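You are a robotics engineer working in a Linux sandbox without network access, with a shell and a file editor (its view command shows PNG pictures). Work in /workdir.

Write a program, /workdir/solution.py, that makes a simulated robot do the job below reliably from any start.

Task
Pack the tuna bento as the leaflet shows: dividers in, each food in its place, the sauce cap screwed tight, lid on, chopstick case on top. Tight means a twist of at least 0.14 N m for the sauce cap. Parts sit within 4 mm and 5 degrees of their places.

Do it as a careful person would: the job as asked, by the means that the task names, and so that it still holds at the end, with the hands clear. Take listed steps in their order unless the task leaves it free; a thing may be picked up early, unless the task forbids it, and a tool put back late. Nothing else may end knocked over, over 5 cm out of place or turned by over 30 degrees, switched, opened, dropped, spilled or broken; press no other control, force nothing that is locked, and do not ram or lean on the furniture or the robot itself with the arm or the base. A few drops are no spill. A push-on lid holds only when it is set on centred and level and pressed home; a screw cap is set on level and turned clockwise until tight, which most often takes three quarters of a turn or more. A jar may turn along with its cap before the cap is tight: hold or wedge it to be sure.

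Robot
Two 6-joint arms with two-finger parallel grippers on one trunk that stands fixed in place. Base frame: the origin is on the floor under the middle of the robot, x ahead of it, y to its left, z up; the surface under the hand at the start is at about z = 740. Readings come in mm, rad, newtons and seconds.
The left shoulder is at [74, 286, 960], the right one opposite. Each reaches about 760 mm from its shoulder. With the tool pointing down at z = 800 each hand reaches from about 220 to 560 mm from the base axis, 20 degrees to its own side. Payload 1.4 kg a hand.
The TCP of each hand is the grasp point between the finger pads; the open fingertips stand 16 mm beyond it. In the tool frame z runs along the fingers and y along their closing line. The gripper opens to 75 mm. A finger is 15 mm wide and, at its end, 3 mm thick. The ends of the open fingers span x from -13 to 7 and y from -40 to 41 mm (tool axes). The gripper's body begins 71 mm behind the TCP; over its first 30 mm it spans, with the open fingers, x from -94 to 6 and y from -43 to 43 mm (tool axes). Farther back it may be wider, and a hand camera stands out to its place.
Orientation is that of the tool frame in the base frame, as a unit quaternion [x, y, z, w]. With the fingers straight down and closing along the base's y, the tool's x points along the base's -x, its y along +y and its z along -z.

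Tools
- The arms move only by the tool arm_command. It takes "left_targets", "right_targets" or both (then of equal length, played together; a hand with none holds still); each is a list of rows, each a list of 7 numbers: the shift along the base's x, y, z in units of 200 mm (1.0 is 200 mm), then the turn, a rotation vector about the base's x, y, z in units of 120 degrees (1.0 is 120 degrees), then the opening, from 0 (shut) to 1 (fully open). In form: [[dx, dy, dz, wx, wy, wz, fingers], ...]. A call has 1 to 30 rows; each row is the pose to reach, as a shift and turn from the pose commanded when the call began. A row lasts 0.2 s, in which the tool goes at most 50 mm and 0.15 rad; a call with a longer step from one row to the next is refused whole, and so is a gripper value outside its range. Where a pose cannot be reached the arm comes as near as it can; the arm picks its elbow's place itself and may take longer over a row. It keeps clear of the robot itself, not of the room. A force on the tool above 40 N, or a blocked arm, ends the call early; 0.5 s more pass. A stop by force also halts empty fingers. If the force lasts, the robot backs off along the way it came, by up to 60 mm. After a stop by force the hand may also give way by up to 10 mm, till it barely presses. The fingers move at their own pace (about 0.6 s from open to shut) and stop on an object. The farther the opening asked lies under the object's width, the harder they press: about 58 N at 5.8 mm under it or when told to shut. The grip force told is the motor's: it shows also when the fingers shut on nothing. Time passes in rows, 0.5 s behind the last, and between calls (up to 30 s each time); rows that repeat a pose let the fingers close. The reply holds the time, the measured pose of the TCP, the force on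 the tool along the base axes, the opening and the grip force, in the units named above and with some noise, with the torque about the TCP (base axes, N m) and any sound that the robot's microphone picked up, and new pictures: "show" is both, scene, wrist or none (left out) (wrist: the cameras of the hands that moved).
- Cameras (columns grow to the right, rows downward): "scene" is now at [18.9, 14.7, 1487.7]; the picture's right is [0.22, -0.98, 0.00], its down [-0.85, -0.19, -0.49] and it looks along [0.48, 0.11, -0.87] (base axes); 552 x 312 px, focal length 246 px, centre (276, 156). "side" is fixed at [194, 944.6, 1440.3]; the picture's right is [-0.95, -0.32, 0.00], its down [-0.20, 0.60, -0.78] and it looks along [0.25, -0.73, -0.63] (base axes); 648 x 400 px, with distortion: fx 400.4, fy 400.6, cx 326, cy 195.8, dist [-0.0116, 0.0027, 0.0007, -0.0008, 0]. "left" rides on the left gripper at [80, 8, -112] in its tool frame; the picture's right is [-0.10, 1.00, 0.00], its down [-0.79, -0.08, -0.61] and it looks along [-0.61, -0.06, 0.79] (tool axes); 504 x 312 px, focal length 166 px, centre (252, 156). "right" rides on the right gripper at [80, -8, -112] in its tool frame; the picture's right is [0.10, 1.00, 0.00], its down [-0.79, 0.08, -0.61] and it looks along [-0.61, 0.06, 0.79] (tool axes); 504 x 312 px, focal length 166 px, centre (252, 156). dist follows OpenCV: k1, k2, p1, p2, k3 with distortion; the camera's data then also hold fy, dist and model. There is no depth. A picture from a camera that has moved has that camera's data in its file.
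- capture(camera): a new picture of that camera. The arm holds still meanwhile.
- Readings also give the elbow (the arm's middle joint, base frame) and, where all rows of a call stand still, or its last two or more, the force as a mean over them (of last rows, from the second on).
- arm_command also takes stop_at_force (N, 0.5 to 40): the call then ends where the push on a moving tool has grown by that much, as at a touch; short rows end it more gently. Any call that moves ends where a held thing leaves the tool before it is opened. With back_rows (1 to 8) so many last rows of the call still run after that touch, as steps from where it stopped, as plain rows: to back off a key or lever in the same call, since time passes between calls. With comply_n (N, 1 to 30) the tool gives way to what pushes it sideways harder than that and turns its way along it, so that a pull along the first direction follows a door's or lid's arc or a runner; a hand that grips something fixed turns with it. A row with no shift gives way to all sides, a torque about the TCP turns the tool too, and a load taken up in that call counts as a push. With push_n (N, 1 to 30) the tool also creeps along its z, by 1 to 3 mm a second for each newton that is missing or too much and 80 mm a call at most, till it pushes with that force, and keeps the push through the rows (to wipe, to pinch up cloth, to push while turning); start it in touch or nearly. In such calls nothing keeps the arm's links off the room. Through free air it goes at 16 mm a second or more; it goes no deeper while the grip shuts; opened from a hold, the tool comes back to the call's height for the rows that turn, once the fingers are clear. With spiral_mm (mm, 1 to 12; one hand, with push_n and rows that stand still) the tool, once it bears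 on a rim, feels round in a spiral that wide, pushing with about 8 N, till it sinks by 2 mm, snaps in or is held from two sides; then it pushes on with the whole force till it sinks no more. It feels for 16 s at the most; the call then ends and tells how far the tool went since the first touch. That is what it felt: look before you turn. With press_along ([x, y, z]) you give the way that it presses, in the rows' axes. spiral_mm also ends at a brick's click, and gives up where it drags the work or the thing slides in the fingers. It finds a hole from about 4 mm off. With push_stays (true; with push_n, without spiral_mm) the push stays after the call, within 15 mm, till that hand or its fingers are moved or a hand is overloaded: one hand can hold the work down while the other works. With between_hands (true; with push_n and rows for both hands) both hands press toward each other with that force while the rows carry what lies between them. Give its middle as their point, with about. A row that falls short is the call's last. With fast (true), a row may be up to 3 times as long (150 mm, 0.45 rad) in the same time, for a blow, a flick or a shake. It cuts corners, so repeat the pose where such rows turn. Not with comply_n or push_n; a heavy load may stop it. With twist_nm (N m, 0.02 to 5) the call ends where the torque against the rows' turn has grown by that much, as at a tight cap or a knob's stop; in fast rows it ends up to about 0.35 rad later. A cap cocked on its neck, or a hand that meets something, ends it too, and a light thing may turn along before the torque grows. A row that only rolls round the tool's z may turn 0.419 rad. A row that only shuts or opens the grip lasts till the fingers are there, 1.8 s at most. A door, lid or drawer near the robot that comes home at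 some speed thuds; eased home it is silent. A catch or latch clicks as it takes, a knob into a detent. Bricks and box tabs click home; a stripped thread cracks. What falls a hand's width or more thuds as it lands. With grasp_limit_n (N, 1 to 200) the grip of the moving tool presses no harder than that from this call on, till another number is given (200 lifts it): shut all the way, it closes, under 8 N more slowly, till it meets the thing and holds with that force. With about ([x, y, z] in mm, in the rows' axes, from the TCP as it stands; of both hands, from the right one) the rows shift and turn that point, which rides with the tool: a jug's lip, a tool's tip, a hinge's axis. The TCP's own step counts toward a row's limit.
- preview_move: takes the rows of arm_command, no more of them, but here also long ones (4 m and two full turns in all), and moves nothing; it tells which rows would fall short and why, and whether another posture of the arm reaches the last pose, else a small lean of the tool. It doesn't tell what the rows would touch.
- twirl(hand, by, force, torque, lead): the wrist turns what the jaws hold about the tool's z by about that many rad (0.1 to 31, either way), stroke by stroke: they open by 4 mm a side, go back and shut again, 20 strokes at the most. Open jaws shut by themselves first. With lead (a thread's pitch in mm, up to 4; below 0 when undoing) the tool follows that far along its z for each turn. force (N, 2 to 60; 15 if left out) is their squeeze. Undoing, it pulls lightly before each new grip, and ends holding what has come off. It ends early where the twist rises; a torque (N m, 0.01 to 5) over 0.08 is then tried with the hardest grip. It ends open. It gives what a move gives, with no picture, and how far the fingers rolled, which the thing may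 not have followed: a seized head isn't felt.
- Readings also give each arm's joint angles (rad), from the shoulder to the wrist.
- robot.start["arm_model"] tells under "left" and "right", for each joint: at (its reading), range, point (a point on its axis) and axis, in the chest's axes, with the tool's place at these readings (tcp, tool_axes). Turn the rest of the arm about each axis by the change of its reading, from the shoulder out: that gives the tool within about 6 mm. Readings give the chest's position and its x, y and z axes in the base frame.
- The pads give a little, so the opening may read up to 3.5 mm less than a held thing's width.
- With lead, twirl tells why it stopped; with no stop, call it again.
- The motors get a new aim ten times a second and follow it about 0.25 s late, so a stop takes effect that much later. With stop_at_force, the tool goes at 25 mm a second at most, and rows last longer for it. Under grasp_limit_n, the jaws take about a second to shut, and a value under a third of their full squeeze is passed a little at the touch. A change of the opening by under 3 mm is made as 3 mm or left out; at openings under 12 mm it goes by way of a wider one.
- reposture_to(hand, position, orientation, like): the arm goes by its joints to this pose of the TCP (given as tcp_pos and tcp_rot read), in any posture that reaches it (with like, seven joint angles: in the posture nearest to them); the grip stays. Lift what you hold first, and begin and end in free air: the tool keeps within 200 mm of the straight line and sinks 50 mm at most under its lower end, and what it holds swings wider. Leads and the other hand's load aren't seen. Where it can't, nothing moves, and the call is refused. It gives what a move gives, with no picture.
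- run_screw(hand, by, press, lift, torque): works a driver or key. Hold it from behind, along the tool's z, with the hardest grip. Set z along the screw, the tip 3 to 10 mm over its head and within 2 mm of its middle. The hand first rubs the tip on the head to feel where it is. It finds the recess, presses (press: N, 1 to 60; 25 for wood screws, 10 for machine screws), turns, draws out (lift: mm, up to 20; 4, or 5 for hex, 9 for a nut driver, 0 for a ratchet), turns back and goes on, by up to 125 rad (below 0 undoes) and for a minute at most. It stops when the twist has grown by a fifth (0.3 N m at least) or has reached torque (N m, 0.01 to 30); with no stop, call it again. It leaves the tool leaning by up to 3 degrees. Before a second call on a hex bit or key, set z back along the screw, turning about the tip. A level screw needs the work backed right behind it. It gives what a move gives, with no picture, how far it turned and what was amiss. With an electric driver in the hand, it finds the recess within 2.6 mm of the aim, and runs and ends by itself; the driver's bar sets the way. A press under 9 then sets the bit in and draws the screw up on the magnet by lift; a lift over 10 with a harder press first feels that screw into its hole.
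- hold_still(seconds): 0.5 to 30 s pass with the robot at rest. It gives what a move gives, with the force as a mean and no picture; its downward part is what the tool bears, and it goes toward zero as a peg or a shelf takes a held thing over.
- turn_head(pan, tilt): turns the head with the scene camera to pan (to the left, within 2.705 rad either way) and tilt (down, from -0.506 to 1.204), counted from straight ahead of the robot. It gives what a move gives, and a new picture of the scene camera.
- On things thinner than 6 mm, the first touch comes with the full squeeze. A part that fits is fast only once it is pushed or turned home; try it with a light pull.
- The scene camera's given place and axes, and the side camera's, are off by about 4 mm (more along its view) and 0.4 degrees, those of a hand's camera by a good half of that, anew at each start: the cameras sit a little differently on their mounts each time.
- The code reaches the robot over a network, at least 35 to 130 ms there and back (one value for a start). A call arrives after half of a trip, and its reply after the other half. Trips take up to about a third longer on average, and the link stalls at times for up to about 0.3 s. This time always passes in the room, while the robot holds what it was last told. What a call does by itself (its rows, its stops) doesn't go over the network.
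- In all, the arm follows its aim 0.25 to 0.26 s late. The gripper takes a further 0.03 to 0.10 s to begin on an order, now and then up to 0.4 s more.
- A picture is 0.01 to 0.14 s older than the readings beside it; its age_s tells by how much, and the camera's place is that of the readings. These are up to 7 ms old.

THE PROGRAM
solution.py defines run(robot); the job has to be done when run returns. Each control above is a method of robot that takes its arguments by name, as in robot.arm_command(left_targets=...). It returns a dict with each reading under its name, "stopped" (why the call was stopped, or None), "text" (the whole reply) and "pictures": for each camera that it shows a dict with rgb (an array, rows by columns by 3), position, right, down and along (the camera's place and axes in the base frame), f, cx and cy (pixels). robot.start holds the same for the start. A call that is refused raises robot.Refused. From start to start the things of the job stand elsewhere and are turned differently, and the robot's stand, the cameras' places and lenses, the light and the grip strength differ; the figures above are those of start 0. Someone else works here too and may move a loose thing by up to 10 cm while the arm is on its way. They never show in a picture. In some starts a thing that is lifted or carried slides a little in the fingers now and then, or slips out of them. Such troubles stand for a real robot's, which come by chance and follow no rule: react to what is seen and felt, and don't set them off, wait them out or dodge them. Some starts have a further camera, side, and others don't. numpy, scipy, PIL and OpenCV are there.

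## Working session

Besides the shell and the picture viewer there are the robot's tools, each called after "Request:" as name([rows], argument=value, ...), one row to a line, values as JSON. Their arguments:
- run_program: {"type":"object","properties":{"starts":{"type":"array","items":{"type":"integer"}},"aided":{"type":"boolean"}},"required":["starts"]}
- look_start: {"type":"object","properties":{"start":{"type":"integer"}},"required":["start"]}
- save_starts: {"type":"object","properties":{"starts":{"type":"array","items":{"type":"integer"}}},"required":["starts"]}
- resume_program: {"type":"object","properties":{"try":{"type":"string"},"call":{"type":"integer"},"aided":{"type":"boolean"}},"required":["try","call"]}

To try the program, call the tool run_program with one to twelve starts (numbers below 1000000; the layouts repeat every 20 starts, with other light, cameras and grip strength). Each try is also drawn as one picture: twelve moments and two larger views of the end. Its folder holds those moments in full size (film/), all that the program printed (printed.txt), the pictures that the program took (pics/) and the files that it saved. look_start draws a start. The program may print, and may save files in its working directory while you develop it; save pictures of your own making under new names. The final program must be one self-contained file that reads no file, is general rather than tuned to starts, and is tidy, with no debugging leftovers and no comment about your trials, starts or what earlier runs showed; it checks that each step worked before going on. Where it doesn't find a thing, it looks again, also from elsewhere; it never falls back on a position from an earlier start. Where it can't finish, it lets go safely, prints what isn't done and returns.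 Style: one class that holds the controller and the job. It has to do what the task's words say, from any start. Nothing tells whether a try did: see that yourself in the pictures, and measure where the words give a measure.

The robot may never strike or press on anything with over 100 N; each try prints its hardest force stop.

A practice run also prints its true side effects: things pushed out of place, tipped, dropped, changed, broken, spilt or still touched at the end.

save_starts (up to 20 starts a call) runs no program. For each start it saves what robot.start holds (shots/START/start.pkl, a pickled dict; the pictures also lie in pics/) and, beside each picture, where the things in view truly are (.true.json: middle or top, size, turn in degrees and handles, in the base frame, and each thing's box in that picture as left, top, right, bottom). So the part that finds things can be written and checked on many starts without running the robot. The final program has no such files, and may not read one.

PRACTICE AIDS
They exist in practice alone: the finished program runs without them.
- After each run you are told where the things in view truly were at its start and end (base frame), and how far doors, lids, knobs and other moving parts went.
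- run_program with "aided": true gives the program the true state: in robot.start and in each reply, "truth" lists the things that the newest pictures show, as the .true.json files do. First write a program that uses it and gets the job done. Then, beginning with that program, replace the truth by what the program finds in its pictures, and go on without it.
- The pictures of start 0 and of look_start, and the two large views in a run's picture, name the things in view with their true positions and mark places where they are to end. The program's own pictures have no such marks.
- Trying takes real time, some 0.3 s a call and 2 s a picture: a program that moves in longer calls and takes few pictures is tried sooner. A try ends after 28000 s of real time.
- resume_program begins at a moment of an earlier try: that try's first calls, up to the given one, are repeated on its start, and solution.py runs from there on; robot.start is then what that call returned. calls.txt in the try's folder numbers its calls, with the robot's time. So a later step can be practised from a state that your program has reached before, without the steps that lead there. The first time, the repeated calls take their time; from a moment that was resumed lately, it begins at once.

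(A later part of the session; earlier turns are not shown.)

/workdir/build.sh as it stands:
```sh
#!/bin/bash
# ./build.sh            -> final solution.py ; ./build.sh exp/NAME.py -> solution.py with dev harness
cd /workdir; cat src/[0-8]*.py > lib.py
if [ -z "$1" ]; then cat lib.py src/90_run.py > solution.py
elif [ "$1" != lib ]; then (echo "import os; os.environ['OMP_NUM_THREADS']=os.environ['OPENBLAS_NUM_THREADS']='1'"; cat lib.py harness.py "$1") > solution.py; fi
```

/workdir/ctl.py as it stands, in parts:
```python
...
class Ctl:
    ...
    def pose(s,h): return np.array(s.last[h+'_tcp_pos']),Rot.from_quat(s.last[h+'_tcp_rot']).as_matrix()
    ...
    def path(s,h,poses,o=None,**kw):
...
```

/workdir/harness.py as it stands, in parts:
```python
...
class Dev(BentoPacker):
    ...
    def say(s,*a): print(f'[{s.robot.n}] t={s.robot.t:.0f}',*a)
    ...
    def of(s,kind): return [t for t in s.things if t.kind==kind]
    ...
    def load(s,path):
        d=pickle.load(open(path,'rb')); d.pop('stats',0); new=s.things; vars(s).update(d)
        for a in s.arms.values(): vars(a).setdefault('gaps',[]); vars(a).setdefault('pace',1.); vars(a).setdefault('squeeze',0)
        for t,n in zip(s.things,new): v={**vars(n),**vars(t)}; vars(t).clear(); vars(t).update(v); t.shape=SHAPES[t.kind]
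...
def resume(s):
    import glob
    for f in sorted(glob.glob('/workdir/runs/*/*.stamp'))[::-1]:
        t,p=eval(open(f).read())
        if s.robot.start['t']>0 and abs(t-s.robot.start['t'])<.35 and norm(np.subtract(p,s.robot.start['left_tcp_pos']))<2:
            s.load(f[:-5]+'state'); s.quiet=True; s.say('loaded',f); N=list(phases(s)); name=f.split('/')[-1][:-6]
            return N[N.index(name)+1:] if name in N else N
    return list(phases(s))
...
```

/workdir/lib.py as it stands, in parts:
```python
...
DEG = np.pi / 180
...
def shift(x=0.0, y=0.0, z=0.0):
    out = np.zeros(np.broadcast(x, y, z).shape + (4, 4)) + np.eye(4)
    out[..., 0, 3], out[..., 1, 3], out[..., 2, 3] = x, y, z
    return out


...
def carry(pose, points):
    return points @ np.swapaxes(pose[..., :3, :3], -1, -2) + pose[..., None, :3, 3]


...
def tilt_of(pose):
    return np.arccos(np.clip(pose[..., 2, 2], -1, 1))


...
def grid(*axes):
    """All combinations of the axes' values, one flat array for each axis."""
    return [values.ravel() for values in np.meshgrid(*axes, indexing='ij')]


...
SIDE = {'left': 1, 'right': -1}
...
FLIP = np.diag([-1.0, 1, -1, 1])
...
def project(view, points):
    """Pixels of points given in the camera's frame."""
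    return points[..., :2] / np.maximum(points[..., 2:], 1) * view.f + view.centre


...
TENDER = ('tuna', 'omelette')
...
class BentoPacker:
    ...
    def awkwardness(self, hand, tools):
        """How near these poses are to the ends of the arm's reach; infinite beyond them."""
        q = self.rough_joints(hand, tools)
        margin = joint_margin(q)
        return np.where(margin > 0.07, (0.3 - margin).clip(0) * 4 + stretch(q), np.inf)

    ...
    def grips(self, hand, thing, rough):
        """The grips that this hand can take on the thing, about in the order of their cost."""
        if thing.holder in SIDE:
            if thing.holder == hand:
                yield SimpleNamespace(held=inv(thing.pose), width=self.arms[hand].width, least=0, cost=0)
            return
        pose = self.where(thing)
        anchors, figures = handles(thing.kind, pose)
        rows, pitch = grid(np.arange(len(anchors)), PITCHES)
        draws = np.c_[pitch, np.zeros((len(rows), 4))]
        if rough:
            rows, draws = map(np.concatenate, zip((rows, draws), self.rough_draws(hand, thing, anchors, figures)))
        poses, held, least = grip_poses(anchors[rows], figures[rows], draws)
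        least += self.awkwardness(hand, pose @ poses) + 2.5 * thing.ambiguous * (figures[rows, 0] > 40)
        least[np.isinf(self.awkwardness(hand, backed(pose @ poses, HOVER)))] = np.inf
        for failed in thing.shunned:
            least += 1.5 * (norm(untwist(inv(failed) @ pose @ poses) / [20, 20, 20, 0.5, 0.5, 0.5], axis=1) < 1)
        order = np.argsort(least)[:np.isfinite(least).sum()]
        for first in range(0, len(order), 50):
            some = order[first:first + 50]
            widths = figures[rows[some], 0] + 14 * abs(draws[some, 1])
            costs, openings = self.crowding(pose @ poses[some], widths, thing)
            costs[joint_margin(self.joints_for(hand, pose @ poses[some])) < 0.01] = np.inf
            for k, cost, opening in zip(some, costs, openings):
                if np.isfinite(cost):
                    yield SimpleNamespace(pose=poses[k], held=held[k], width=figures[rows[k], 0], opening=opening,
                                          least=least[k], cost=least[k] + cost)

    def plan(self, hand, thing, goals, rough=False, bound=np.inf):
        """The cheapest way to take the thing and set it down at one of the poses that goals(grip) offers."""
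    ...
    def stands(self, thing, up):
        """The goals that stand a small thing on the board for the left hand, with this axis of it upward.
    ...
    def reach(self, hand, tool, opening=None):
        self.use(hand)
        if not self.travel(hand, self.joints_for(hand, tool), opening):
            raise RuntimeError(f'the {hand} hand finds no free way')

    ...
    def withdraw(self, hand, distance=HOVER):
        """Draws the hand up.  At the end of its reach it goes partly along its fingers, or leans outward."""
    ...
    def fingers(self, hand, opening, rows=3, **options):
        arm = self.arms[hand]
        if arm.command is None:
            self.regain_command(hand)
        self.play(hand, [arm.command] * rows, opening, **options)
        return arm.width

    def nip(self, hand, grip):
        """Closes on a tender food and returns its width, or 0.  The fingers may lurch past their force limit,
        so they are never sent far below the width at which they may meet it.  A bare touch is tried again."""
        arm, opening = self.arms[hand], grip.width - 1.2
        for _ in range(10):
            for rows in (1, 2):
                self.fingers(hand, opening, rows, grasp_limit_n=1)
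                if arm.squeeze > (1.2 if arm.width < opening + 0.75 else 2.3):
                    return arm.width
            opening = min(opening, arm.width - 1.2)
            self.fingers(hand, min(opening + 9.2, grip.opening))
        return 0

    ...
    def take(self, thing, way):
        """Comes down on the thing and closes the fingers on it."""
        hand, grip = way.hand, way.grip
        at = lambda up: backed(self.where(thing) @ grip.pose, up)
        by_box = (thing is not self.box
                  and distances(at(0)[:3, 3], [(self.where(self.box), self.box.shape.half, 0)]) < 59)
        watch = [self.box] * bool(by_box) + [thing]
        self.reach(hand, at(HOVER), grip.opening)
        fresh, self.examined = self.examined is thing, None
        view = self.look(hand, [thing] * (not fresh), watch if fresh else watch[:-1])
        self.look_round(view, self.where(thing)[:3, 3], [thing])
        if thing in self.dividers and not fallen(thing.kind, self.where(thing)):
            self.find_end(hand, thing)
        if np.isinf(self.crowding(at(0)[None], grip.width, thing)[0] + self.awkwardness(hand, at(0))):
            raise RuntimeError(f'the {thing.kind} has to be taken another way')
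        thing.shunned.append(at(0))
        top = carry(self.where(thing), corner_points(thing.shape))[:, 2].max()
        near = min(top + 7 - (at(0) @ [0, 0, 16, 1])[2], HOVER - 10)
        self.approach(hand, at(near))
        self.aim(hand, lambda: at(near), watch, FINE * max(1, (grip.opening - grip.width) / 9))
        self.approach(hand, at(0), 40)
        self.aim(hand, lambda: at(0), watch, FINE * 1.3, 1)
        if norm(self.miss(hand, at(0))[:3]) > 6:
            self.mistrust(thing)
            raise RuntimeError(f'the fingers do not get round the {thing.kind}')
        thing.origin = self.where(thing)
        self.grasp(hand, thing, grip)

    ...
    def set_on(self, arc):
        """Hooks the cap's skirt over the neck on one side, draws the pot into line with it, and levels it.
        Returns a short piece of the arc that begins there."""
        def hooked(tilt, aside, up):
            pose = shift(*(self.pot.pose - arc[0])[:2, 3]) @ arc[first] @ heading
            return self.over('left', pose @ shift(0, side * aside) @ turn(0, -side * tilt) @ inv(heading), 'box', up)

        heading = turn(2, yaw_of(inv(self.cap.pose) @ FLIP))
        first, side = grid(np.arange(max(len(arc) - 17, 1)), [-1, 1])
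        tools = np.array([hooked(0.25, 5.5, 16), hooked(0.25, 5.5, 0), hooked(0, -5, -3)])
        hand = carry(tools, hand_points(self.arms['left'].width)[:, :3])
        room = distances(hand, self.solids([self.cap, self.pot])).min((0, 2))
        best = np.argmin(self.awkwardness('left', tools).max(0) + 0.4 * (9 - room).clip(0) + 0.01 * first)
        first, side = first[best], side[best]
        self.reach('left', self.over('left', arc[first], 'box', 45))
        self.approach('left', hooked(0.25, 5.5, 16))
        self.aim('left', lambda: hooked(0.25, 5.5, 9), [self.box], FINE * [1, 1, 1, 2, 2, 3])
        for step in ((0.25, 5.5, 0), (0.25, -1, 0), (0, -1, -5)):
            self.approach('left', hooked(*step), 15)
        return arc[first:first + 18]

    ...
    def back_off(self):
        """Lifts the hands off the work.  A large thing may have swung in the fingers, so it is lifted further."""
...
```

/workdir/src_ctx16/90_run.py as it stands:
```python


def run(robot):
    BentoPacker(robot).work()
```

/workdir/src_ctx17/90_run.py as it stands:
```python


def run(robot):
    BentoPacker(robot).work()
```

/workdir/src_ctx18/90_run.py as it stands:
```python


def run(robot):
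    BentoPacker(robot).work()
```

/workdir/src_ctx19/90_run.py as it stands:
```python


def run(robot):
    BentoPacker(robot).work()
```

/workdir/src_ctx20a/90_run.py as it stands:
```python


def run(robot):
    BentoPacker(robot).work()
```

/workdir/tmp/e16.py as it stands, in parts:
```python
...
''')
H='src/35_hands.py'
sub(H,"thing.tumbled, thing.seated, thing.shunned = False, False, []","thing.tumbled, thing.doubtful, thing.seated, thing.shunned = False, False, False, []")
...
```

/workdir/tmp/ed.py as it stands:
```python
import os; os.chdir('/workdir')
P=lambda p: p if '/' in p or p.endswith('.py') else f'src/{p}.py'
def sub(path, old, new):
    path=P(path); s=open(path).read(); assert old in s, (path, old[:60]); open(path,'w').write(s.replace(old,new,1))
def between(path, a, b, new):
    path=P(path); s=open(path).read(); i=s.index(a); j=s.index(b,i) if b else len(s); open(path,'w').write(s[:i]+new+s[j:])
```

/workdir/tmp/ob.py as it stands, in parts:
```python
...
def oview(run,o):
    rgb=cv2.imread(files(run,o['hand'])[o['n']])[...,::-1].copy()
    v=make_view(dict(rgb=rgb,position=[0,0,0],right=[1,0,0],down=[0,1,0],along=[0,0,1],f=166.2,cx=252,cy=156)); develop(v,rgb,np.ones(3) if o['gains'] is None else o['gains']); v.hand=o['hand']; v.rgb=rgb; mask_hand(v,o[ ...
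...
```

View /workdir/tmp/a.png

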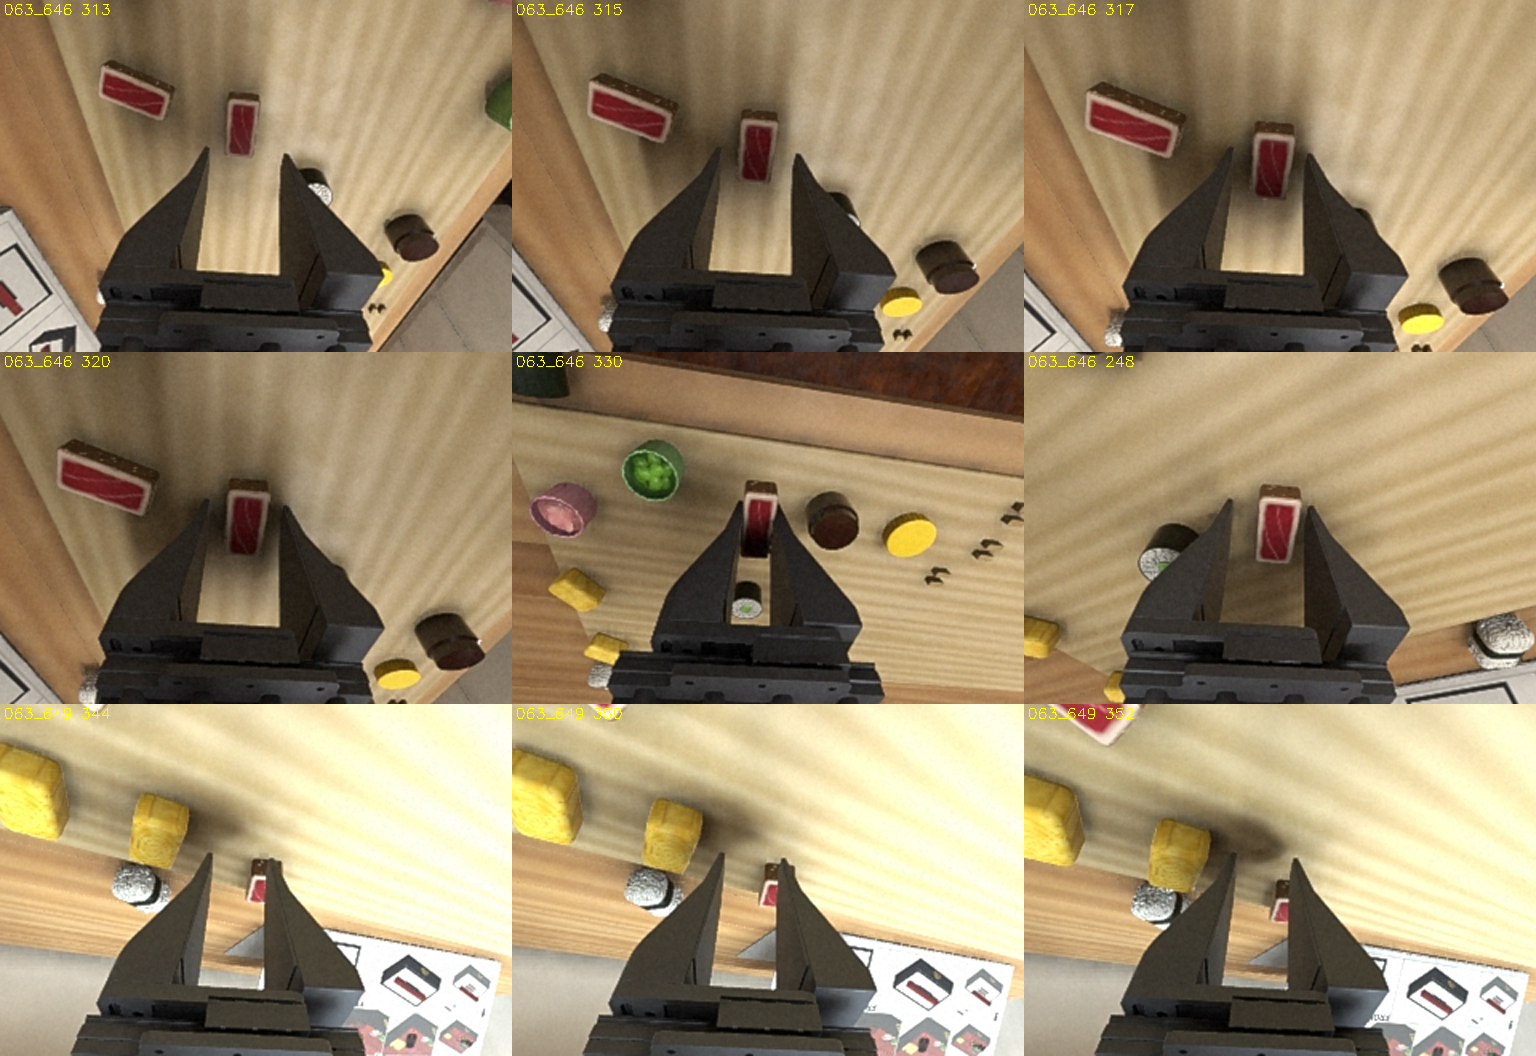

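```bash
cd /workdir && cat > tmp/n4.py <<'EOF'
import pickle,sys,glob,re,numpy as np
rows=[]
for r in sorted(glob.glob('/workdir/runs/06[3]_*')+glob.glob('/workdir/runs/057_*')):
    C=[]
    with open(r+'/calls.pkl','rb') as f:
        while True:
            try: C.append(pickle.load(f))
            except EOFError: break
    lim={'left':200,'right':200}; last={'left':(75,75),'right':(75,75)}
    for n,name,kw,rep in C:
        if name!='arm_command': continue
        h='left' if 'left_targets' in kw else 'right'
        lim[h]=kw.get('grasp_limit_n',lim[h]); op=kw[h+'_targets'][-1][6]*75
        if abs(op-last[h][0])>1e-6: rows.append((int(r[-3:]),n,h=='left',lim[h],last[h][1],op,rep[h+'_width'],rep[h+'_grip_force'],len(kw[h+'_targets'])))
        last[h]=(op,rep[h+'_width'])
R=np.array(rows); np.set_printoptions(precision=2,suppress=True,linewidth=170)
for lim in np.unique(R[:,3]):
    for sgn in (-1,1):
        S=R[(R[:,3]==lim)&(np.sign(R[:,5]-R[:,4])==sgn)&(R[:,7]<.35)&(R[:,5]>12)&(abs(R[:,5]-R[:,4])>3)&(R[:,5]<74)]
        if len(S): print(lim,sgn,len(S),np.percentile(S[:,6]-S[:,5],[0,5,25,50,75,95,100]))
S=R[(R[:,3]==1)&(R[:,5]<R[:,4]-3)&(R[:,7]<.35)&(R[:,5]>12)]
print(S[:60,[0,1,2,4,5,6,8]])
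EOF
python tmp/n4.py; ls runs/063_start646 | head -30; grep -l broken -r runs --include=*.txt --include=*.json 2>/dev/null | head
```

```text
1.0 -1 247 [-2.4 -2.2 -1.3 -0.9 -0.   1.  14.7]
1.0 1 270 [-0.5 -0.2 -0.1  0.   0.1  0.2  0.4]
1.2 -1 129 [-2.3  -2.2  -1.64 -1.   -0.2   0.8   2.  ]
1.2 1 149 [-0.4 -0.2 -0.1  0.   0.1  0.2  0.4]
3.5 -1 124 [-1.8  -1.5  -1.   -0.    0.8   1.08  3.7 ]
3.5 1 152 [-0.5 -0.2 -0.1  0.   0.1  0.2  0.6]
15.0 -1 32 [0.6  0.76 0.98 1.1  1.3  1.7  1.9 ]
15.0 1 33 [-0.31 -0.2   0.    0.    0.1   0.1   0.2 ]
25.0 -1 26 [-1.1  -0.48 -0.2   0.15  0.9   1.62  1.7 ]
25.0 1 49 [-0.3  -0.2  -0.1   0.    0.1   0.16  0.2 ]
30.0 -1 52 [-1.1  -0.38 -0.    0.1   0.2   1.23  1.7 ]
30.0 1 147 [-0.6 -0.4 -0.2  0.   0.1  0.4  0.6]
45.0 -1 33 [-0.8  -0.4  -0.2  -0.1   0.2   0.44  1.2 ]
45.0 1 34 [-0.2 -0.2 -0.   0.   0.1  0.2  0.2]
58.0 -1 27 [-0.5  -0.37 -0.2  -0.1   0.    0.1   0.1 ]
58.0 1 88 [-0.4 -0.2 -0.1  0.   0.1  0.2  0.4]
200.0 -1 48 [-0.4 -0.2 -0.1 -0.   0.1  0.2  0.5]
[[607.   498.     1.    75.    52.    51.    30.  ]
 [607.   532.     1.    75.    64.    63.1   13.  ]
 [607.   573.     1.    75.    52.    50.1   30.  ]
 [607.   643.     1.    75.    64.    63.1   22.  ]
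 [607.   674.     0.    74.8   46.    44.7   24.  ]
 [607.   693.     1.    75.    62.    62.    30.  ]
 [607.   736.     1.    75.    50.    51.     9.  ]
 [607.   760.     0.    74.9   46.    43.7   23.  ]
 [607.   783.     1.    74.6   62.    62.7   30.  ]
 [607.   823.     1.    75.    50.    48.     7.  ]
 [607.   848.     0.    75.    68.    66.    21.  ]
 [607.   868.     1.    75.    68.    66.    30.  ]
 [620.   340.     0.    75.    42.    42.    18.  ]
 [620.   358.     1.    75.    64.    63.    30.  ]
 [620.   397.     0.    75.    42.    42.    18.  ]
 [620.   448.     0.    75.    62.    62.9   20.  ]
 [620.   498.     1.    74.9   50.    49.9   10.  ]
 [620.   525.     0.    75.    46.    45.    18.  ]
 [620.   545.     1.    75.    62.    59.8   22.  ]
 [620.   590.     0.    74.9   68.    67.9   21.  ]
 [620.   610.     1.    75.    51.    51.    27.  ]
 [621.   345.     0.    74.9   64.    63.    18.  ]
 [621.   362.     1.    74.9   64.    63.    23.  ]
 [621.   396.     1.    74.9   62.    59.7   30.  ]
 [621.   436.     0.    74.6   62.    62.7   22.  ]
 [621.   458.     1.    74.9   62.    62.    30.  ]
 [621.   486.     1.    74.6   51.    49.8   21.  ]
 [621.   530.     0.    74.6   39.    37.6   22.  ]
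 [626.   279.     0.    74.8   42.    41.9   21.  ]
 [626.   296.     1.    74.5   64.    62.5   30.  ]
 [626.   332.     0.    74.8   42.    40.9   20.  ]
 [626.   353.     1.    75.    64.    63.    30.  ]
 [626.   421.     0.    74.8   46.    46.6   18.  ]
 [626.   441.     1.    74.5   62.    61.6   30.  ]
 [626.   476.     0.    75.    62.    63.    19.  ]
 [626.   489.     0.    59.7   40.8   41.9    1.  ]
 [626.   501.     1.    75.    62.    59.8   30.  ]
 [626.   541.     1.    74.8   51.25  49.9   30.  ]
 [628.   356.     0.    74.5   64.    64.5   18.  ]
 [628.   373.     1.    74.5   64.    64.5   30.  ]
 [628.   404.     1.    75.    52.    51.    30.  ]
 [628.   432.     0.    75.    42.    42.    18.  ]
 [628.   452.     1.    74.5   64.    64.5   30.  ]
 [628.   484.     0.    75.    46.    43.8   20.  ]
 [628.   512.     1.    74.8   62.    62.8   30.  ]
 [628.   546.     0.    74.8   62.    59.8   19.  ]
 [628.   567.     1.    75.    62.    59.8   30.  ]
 [628.   598.     0.    75.    46.    45.     9.  ]
 [628.   615.     1.    75.    62.    63.    30.  ]
 [628.   635.     1.    62.    40.8   40.     1.  ]
 [628.   660.     0.    75.    55.19  53.    23.  ]
 [628.   704.     1.    75.    68.    68.8   30.  ]
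 [629.   306.     0.    75.1   64.    62.9   26.  ]
 [629.   324.     1.    74.7   64.    62.5   26.  ]
 [629.   357.     0.    74.7   42.    40.7   18.  ]
 [629.   378.     1.    74.7   64.    64.8   30.  ]
 [629.   425.     0.    75.1   46.    45.1   19.  ]
 [629.   449.     1.    74.7   62.    61.8   30.  ]
 [629.   488.     0.    74.4   46.    44.8   19.  ]
 [629.   541.     0.    74.7   51.    49.6   19.  ]]
box.stamp
box.state
calls.pkl
calls.txt
cap.stamp
cap.state
case.stamp
case.state
check.stamp
check.state
cups.stamp
cups.state
dividers.stamp
dividers.state
fan.stamp
fan.state
film
film.png
lid.stamp
lid.state
log.txt
obs.pkl
omelette.stamp
omelette.state
pics
pot.stamp
pot.state
printed.txt
rice.stamp
rice.state
```

```bash
cd /workdir && cat > exp/g9.py <<'EOF'
def experiment(s):
    s.quiet=True; resume(s)
    def nip(hand,grip):
        arm=s.arms[hand]; w=grip.width; out=[]
        s.fingers(hand,w+4.2,grasp_limit_n=1); s.say('coarse',w,arm.width,arm.squeeze)
        s.fingers(hand,w-1.3,grasp_limit_n=200); s.say('first',w,arm.width,arm.squeeze)
        for depth in [1.3]*4+[.7,1,1.6,1.9,2.2,2.5,2.8,3.1,3.4,3.7,4,4.4,4.8,5.4,6]:
            for start in (2.5,6):
                s.fingers(hand,w+start,1); s.fingers(hand,w-depth,2); out.append(f'{depth}:{arm.width-w:.1f}/{arm.squeeze}')
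            if arm.squeeze<.5 and depth>1.5: break
        s.say('NIP',w,*out)
        s.fingers(hand,grip.opening); s.withdraw(hand); raise ZeroDivisionError
    s.nip=nip
    for kind,k,wide in (('tuna',0,0),('tuna',1,1),('tuna',2,0),('omelette',0,0),('omelette',1,1)):
        th=s.of(kind)[k]
        try:
            g=min((g for g in s.grips('right',th,False) if (g.width>40)==wide),key=lambda g:g.cost)
            s.take(th,SimpleNamespace(hand='right',grip=g))
        except ZeroDivisionError: pass
        except Exception as e: s.say('X',repr(e)); s.back_off()
EOF
./build.sh exp/g9.py; grep -n "state saved fan" runs/063_start646/log.txt
```

```text
63:[238] t=465 state saved fan
```

Request:
resume_program(try="063_start646", call=238)

```text
start 646: the program ran to its end; ended at 737 s after 239 calls; force stops 0; side effects: bento egg0 broken; bento egg1 broken; bento tuna0 broken; bento tuna1 broken; bento tuna2 broken; picture: runs/064_start646/film.png
truly, at the start (base frame, mm): bento box middle [565.0, 139.0, 777.0], turned -91.0 degrees; long divider middle [438.0, 140.0, 767.0], turned -91.0 degrees; bento lid middle [603.0, 519.0, 761.0], turned 32.0 degrees; short divider middle [400.0, 140.0, 767.0], turned -91.0 degrees; short divider middle [362.0, 141.0, 767.0], turned -91.0 degrees; rice ball middle [677.0, -285.0, 760.0], turned -68.0 degrees; omelette slice middle [497.0, -279.0, 761.0], turned -54.0 degrees; cucumber roll middle [488.0, -115.0, 762.0], turned -118.0 degrees; rice ball middle [694.0, 53.0, 754.0], turned 68.0 degrees; omelette slice middle [603.0, -273.0, 761.0], turned 148.0 degrees; cucumber roll middle [309.0, -259.0, 755.0], turned 85.0 degrees; seared tuna slice middle [501.0, -53.0, 758.0], turned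 -125.0 degrees; seared tuna slice middle [614.0, -195.0, 758.0], turned 66.0 degrees; seared tuna slice middle [546.0, -171.0, 758.0], turned -4.0 degrees; bean cup middle [358.0, -192.0, 763.0], turned -67.0 degrees; ginger cup middle [400.0, -262.0, 763.0], turned -169.0 degrees
truly, at the end (base frame, mm): bento box middle [465.0, 424.0, 777.0], turned -76.0 degrees; long divider middle [465.0, 425.0, 777.0], turned -76.0 degrees; bento lid middle [411.0, 723.0, 751.0], turned 90.0 degrees; short divider middle [455.0, 464.0, 777.0], turned 15.0 degrees; short divider middle [476.0, 386.0, 777.0], turned 14.0 degrees; rice ball middle [678.0, -285.0, 760.0], turned -69.0 degrees; omelette slice middle [496.0, -279.0, 761.0], turned -53.0 degrees; cucumber roll middle [488.0, -115.0, 762.0], turned -118.0 degrees; rice ball middle [694.0, 53.0, 754.0], turned 68.0 degrees; omelette slice middle [606.0, -273.0, 761.0], turned 149.0 degrees; cucumber roll middle [309.0, -259.0, 755.0], turned 85.0 degrees; seared tuna slice middle [504.0, -53.0, 758.0], turned -125.0 degrees; seared tuna slice middle [615.0, -195.0, 758.0], turned 66.0 degrees; seared tuna slice middle [546.0, -171.0, 758.0], turned -5.0 degrees; bean cup middle [358.0, -192.0, 763.0], turned -67.0 degrees; ginger cup middle [400.0, -262.0, 763.0], turned -169.0 degrees
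[239] t=737 done dividers  real 373 cpu 5
```

```bash
cd /workdir; cat runs/064*/log.txt | cut -c1-700
```

```text
[0] t=465 loaded /workdir/runs/063_start646/fan.stamp
[0] t=465 PICK tuna right [494.7 -65.3 757.8] tilt 0 tool tilt 0 askew 0 open 42/22 cost 0.3/0.0
[8] t=480 coarse 22.0 24.0 0.1
[9] t=481.9 arm_command {'stopped': 'stopped in row 3 (right hand): the held thing left the tool; the commanded pose is now the measured one'}
[9] t=482 first 22.0 20.4 10.6
[36] t=509.3 arm_command {'stopped': 'stopped in row 2 (right hand): the held thing left the tool; the commanded pose is now the measured one'}
[39] t=512 NIP 22.0 1.3:-0.7/4.5 1.3:-1.6/10.9 1.3:-0.7/4.4 1.3:-1.6/9.6 1.3:-0.7/3.9 1.3:-1.6/9.8 1.3:-0.7/3.9 1.3:-1.6/9.9 0.7:-0.4/2.1 0.7:-1.6/8.6 1:-0.7/3.9 1:-1.6/9.5 1.6:-1.9/0.0 1.6:-1.9/0.1
[41] t=516  grasp miss [-1.2 -0.3  0.1 -0.1 -0.4 -0.2] width 42.0 force 0.0
[41] t=516 PICK tuna right [ 603.1 -214.6  757.9] tilt 0 tool tilt 25 askew 0 open 64/44 cost 1.1/0.0
[56] t=534 coarse 44.0 46.2 0.0
[57] t=535 first 44.0 42.0 6.7
[85] t=566 NIP 44.0 1.3:-2.0/7.1 1.3:-2.0/6.5 1.3:-2.3/7.6 1.3:-2.3/6.4 1.3:-2.3/7.4 1.3:-0.8/0.0 1.3:-0.8/0.2 1.3:-0.8/0.1 0.7:-0.8/0.1 0.7:-0.8/0.1 1:-0.8/0.1 1:-0.8/0.0 1.6:-2.0/0.1 1.6:-2.0/0.0
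[87] t=569  grasp miss [-0.2 -0.2  0.5  0.3 -0.3  0.2] width 64.2 force 0.0
[87] t=569 PICK tuna right [ 536.1 -187.7  757.6] tilt 0 tool tilt 0 askew 0 open 42/22 cost 0.2/0.0
[94] t=578 coarse 22.0 24.0 0.1
[95] t=580 first 22.0 20.4 10.1
[123] t=608 NIP 22.0 1.3:-0.7/3.6 1.3:-1.6/9.8 1.3:-0.7/4.5 1.3:-1.6/9.9 1.3:-0.7/3.8 1.3:-1.6/10.7 1.3:-0.7/4.1 1.3:-1.6/9.7 0.7:-1.6/10.0 0.7:-0.4/0.0 1:-0.4/0.1 1:-0.7/0.0 1.6:-1.6/0.4 1.6:-1.6/0.3
[125] t=612  grasp miss [ 1.4  1.   1.2 -0.1  0.1  0. ] width 42.3 force 0.1
[125] t=612 PICK omelette right [ 589.  -291.8  761.1] tilt 0 tool tilt 25 askew 0 open 46/26 cost 0.9/0.0
[136] t=624 coarse 26.0 28.5 0.2
[137] t=626 first 26.0 25.2 4.2
[143] t=632.5 arm_command {'stopped': 'stopped in row 2 (right hand): the held thing left the tool; the commanded pose is now the measured one'}
[164] t=654.1 arm_command {'stopped': 'stopped in row 2 (right hand): the held thing left the tool; the commanded pose is now the measured one'}
[173] t=662.9 arm_command {'stopped': 'stopped in row 2 (right hand): the held thing left the tool; the commanded pose is now the measured one'}
[176] t=666 NIP 26.0 1.3:-1.7/10.3 1.3:-0.8/5.0 1.3:-1.7/9.9 1.3:-0.8/4.5 1.3:-1.7/9.8 1.3:-0.8/3.8 1.3:-1.7/9.7 1.3:-0.8/4.0 0.7:-0.5/2.8 0.7:-1.7/9.1 1:-1.7/9.5 1:-1.7/8.9 1.6:-1.7/11.3 1.6:-1.1/5.1 1.9:-1.1/5.0 1.9:-1.1/4.8 2.2:-1.7/0.1 2.2:-1.7/0.0
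[178] t=669  grasp miss [-0.8  0.6  1.9 -0.2  0.2 -0. ] width 46.2 force 0.0
[178] t=669 PICK omelette right [ 482.2 -293.5  760.9] tilt 0 tool tilt 0 askew 0 open 62/42 cost 0.2/0.0
[189] t=684 coarse 42.0 47.1 0.1
[190] t=686 first 42.0 39.9 6.5
[196] t=692.2 arm_command {'stopped': 'stopped in row 2 (right hand): the held thing left the tool; the commanded pose is now the measured one'}
[219] t=715.5 arm_command {'stopped': 'stopped in row 2 (right hand): the held thing left the tool; the commanded pose is now the measured one'}
[234] t=730.4 arm_command {'stopped': 'stopped in row 2 (right hand): the held thing left the tool; the commanded pose is now the measured one'}
[237] t=733 NIP 42.0 1.3:-2.1/6.6 1.3:-2.1/7.0 1.3:-2.1/7.4 1.3:-2.1/7.3 1.3:-2.1/8.1 1.3:-2.1/7.4 1.3:-2.1/7.1 1.3:-2.1/8.0 0.7:-0.9/2.0 0.7:-0.6/2.2 1:-2.1/6.6 1:-0.6/1.8 1.6:-1.2/3.6 1.6:-2.1/6.7 1.9:-1.2/3.6 1.9:-1.5/4.9 2.2:-1.5/4.9 2.2:-1.8/5.9 2.5:-1.8/5.2 2.5:-1.8/5.5 2.8:-3.0/0.1 2.8:-3.0/0.0
[239] t=737  grasp miss [-0.1  1.3 -0.3 -0.6 -0.2 -0. ] width 61.8 force 0.1
```

```bash
cd /workdir && cat > tmp/n5.py <<'EOF'
import pickle,sys,glob,re,numpy as np,collections
rows=[]
for r in sorted(sum([glob.glob(f'/workdir/runs/{k}_*') for k in sys.argv[1:]],[])):
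    C=[]
    with open(r+'/calls.pkl','rb') as f:
        while True:
            try: C.append(pickle.load(f))
            except EOFError: break
    last={'left':(75,75),'right':(75,75)}
    for i,(n,name,kw,rep) in enumerate(C):
        if name!='arm_command': continue
        h='left' if 'left_targets' in kw else 'right'; op=kw[h+'_targets'][-1][6]*75
        if kw.get('grasp_limit_n')==1 and op<last[h][0]-3:
            w=min((22,26,42,44),key=lambda w:abs(w-1.2-op))
            if abs(w-1.2-op)<.5:
                later=[c[3] for c in C[i:i+3] if c[1]=='arm_command' and h+'_targets' in c[2] and abs(c[2][h+'_targets'][-1][6]*75-op)<.01]
                rows.append((int(r[-3:]),n,w,last[h][0]-op,last[h][1]-last[h][0],later[-1][h+'_width']-w,np.mean([x[h+'_grip_force'] for x in later]),rep['t']-C[i-1][3]['t']))
        last[h]=(op,rep[h+'_width'])
R=np.array(rows); R=R[abs(R[:,5])<4]; print(len(R))
eff=R[:,5]-R[:,6]/10
for lo,hi in((8,10),(14,16),(20,22)):
  print('way',lo+1)
  for a,b in((-3,-1.9),(-1.9,-1.2),(-1.2,-.6),(-.6,-.25),(-.25,.25),(.25,1.5)):
    m=(R[:,3]>lo)&(R[:,3]<hi)&(R[:,4]>a)&(R[:,4]<=b)
    if m.any(): print('  start err',a,b,m.sum(),' '.join('%.1f'%x for x in np.sort(eff[m])))
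EOF
python tmp/n5.py 052 057 063
```

```text
Traceback (most recent call last):
  File "/workdir/tmp/n5.py", line 17, in <module>
    rows.append((int(r[-3:]),n,w,last[h][0]-op,last[h][1]-last[h][0],later[-1][h+'_width']-w,np.mean([x[h+'_grip_force'] for x in later]),rep['t']-C[i-1][3]['t']))
                                                                                                                                                   ~~~~~~~~~^^^^^
KeyError: 't'
```

```bash
cd /workdir && sed -i "s/,rep\['t'\]-C\[i-1\]\[3\]\['t'\]))/))/" tmp/n5.py && python tmp/n5.py 052 057 063
```

```text
259
way 9
  start err -3 -1.9 2 -2.6 -1.3
  start err -1.9 -1.2 1 -2.4
  start err -1.2 -0.6 4 -2.7 -2.5 -2.4 -1.9
  start err -0.6 -0.25 1 -1.1
  start err -0.25 0.25 19 -2.0 -2.0 -1.9 -1.9 -1.9 -1.9 -1.8 -1.7 -1.7 -1.7 -1.7 -1.6 -1.6 -1.1 -1.0 -1.0 -0.9 -0.9 -0.8
way 15
  start err -3 -1.9 2 -2.7 -0.9
  start err -0.25 0.25 1 -1.0
way 21
  start err -3 -1.9 24 -3.6 -2.7 -2.6 -2.5 -2.3 -2.2 -1.3 -1.1 -1.1 -1.1 -1.0 -1.0 -1.0 -0.9 -0.9 -0.8 -0.3 -0.2 -0.1 -0.1 -0.1 -0.1 -0.1 -0.1
  start err -1.9 -1.2 17 -2.7 -2.4 -2.3 -2.1 -2.1 -1.9 -1.9 -1.8 -1.8 -1.7 -1.1 -0.8 -0.3 -0.3 -0.3 -0.3 -0.1
  start err -1.2 -0.6 52 -2.9 -2.7 -2.6 -2.6 -2.6 -2.6 -2.6 -2.6 -2.5 -2.5 -2.5 -2.5 -2.5 -2.5 -2.5 -2.5 -2.4 -2.4 -2.4 -2.4 -2.4 -2.4 -2.4 -2.4 -2.4 -2.4 -2.4 -2.4 -2.3 -2.3 -2.2 -1.9 -1.8 -1.8 -1.8 -1.8 -1.7 -1.7 -1.7 -1.7 -1.7 -1.7 -1.7 -1.6 -1.6 -1.6 -1.6 -1.5 -1.5 -1.5 -1.4 -1.0
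  start err -0.6 -0.25 17 -2.2 -2.2 -2.1 -2.0 -2.0 -2.0 -2.0 -2.0 -1.6 -1.4 -1.3 -1.3 -1.2 -1.0 -1.0 -1.0 -1.0
  start err -0.25 0.25 77 -2.0 -2.0 -2.0 -1.9 -1.9 -1.9 -1.9 -1.8 -1.8 -1.8 -1.8 -1.8 -1.8 -1.8 -1.8 -1.8 -1.8 -1.8 -1.8 -1.7 -1.7 -1.7 -1.7 -1.7 -1.7 -1.7 -1.7 -1.7 -1.7 -1.7 -1.7 -1.7 -1.7 -1.7 -1.6 -1.6 -1.6 -1.5 -1.5 -1.5 -1.5 -1.5 -1.5 -1.5 -1.5 -1.5 -1.2 -1.1 -1.1 -1.0 -1.0 -1.0 -1.0 -1.0 -1.0 -1.0 -1.0 -0.9 -0.9 -0.9 -0.9 -0.9 -0.9 -0.9 -0.8 -0.8 -0.8 -0.8 -0.8 -0.8 -0.8 -0.8 -0.8 -0.7 -0.7 -0.6 -0.6
  start err 0.25 1.5 41 -3.5 -3.5 -3.5 -3.4 -3.3 -3.3 -2.8 -2.7 -2.6 -2.4 -1.4 -1.4 -1.2 -1.2 -1.2 -1.2 -1.2 -1.2 -1.2 -1.1 -1.1 -1.1 -1.1 -1.1 -1.0 -1.0 -0.9 -0.8 -0.8 -0.7 -0.4 -0.3 -0.3 -0.3 -0.3 -0.3 -0.3 -0.2 -0.1 -0.1 -0.1
```

```bash
cd /workdir && cat > tmp/e1.py <<'EOF'
from ed import *
sub('35_hands', """        watch = [self.box] * bool(by_box) + [thing]
        self.reach(""", """        watch = [self.box] * bool(by_box) + [thing]
        if thing.kind in TENDER:
            self.fingers(hand, 75, 1, grasp_limit_n=200)
        self.reach(""")
sub('35_hands', """            widths = figures[rows[some], 0] + 14 * abs(draws[some, 1])""", """            widths = figures[rows[some], 0] + 3 * np.rint(5 * abs(draws[some, 1]))""")
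sub('35_hands', """        \"\"\"Closes on a tender food and returns its width, or 0.  The fingers may lurch past their force limit,
        so they are never sent far below the width at which they may meet it.  A bare touch is tried again.\"\"\"""",
"""        \"\"\"Closes on a tender food and returns its width, or 0.  A bare touch is tried again.

        Under a force limit the fingers close in steps of 3 mm, the last of which may pass the limit.  So they
        begin at an opening that was set without the limit, and from which the steps end just under the food's width.
        \"\"\"""")
sub('40_job', """grid(np.arange(max(len(arc) - 17, 1)), [-1, 1])""", """grid(np.arange(max(len(arc) - 17, 4)), [-1, 1])""")
sub('40_job', """        best = np.argmin(self.awkwardness('left', tools).max(0) + 0.4 * (9 - room).clip(0) + 0.01 * first)
""", """        costs = self.awkwardness('left', tools).max(0) + 0.4 * (9 - room).clip(0)
        best = np.argmin(costs + 0.01 * first + 0.4 * (first + 18 - len(arc)).clip(0))
""")
EOF
cd tmp && python e1.py && cd .. && ./build.sh lib && cat > tmp/k2.py <<'EOF'
import sys,pickle,types,time; sys.path.insert(0,'/workdir')
from lib import *
np.set_printoptions(precision=2,suppress=True,linewidth=170)
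r='/workdir/runs/063_start640/'
s=BentoPacker(types.SimpleNamespace(start=pickle.load(open('/workdir/shots/0/start.pkl','rb')),Refused=KeyError))
d=pickle.load(open(r+'omelette.state','rb')); vars(s).update(d)
O=[]
with open(r+'obs.pkl','rb') as f:
    while True:
        try: O.append(pickle.load(f))
        except EOFError: break
o=[o for o in O if o['kind']=='rice ball' and o['ok']][-1]; P=o['cam']@o['M1']; print(P)
a,b=[t for t in s.things if t.kind=='rice ball']; a.pose=P; b.pose=None; print(a.ambiguous,b.ambiguous); a.ambiguous=True
print(s.leaflet, s.board[:3,3]); L=s.leaflet
k=[i for i,f in enumerate(s.fixtures) if f is L or np.allclose(f[1],L[1])][0]
for back in (0,5,10,15,25,300):
    s.fixtures[k]=(L[0]@shift(back),L[1],0)
    for hand in SIDE:
        w=s.plan(hand,a,s.stands(a,np.eye(3)[2]),True,30)
        print(back,hand,w and (round(w.cost,1),w.grip.width,w.grip.opening,tilt_of(P@w.grip.pose@FLIP)/DEG))
# overlay
sys.path.insert(0,'/workdir/tmp'); from ob import *
ims=[]
for o in [o for o in O if o['kind']=='rice ball' and o['n']>600][::2][:6]:
    v=oview(r[:-1],o); im=up(v.rgb,1)
    pts=carry(inv(o['cam'])@L[0],np.array([[-10,y,z] for y,z in [(-100,-140),(-285,-140),(-285,0)]],float))
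    line=np.vstack([np.linspace(pts[0],pts[1],30),np.linspace(pts[1],pts[2],30)]); px=project(v,line[line[:,2]>20])
    for p in px: cv2.circle(im,tuple(int(x) for x in p),1,(0,0,255),-1)
    ims.append(im)
while len(ims)<6: ims.append(ims[0]*0)
cv2.imwrite('/workdir/tmp/a.png',np.vstack([np.hstack(ims[:3]),np.hstack(ims[3:6])]))
EOF
python tmp/k2.py
```

```text
[[   0.94   -0.34    0.    668.27]
 [   0.34    0.94   -0.   -141.36]
 [   0.      0.      1.    754.7 ]
 [   0.      0.      0.      1.  ]]
True True
(array([[  0.88,   0.02,   0.47, 759.05],
       [ -0.01,   1.  ,  -0.01, 105.77],
       [ -0.47,   0.  ,   0.88, 880.99],
       [  0.  ,   0.  ,   0.  ,   1.  ]]), array([ 10., 285., 140.]), 0) [451.63  60.47 745.  ]
0 left None
0 right None
5 left None
5 right (np.float64(6.6), np.float64(48.0), np.float64(56.0), np.float64(45.00039100760609))
10 left None
10 right (np.float64(5.5), np.float64(48.0), np.float64(68.0), np.float64(45.00039100760609))
15 left None
15 right (np.float64(5.0), np.float64(48.0), np.float64(68.0), np.float64(37.54337883398132))
25 left None
25 right (np.float64(5.2), np.float64(48.0), np.float64(68.0), np.float64(35.000391903086246))
300 left None
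300 right (np.float64(5.0), np.float64(48.0), np.float64(68.0), np.float64(43.45804223336637))
```

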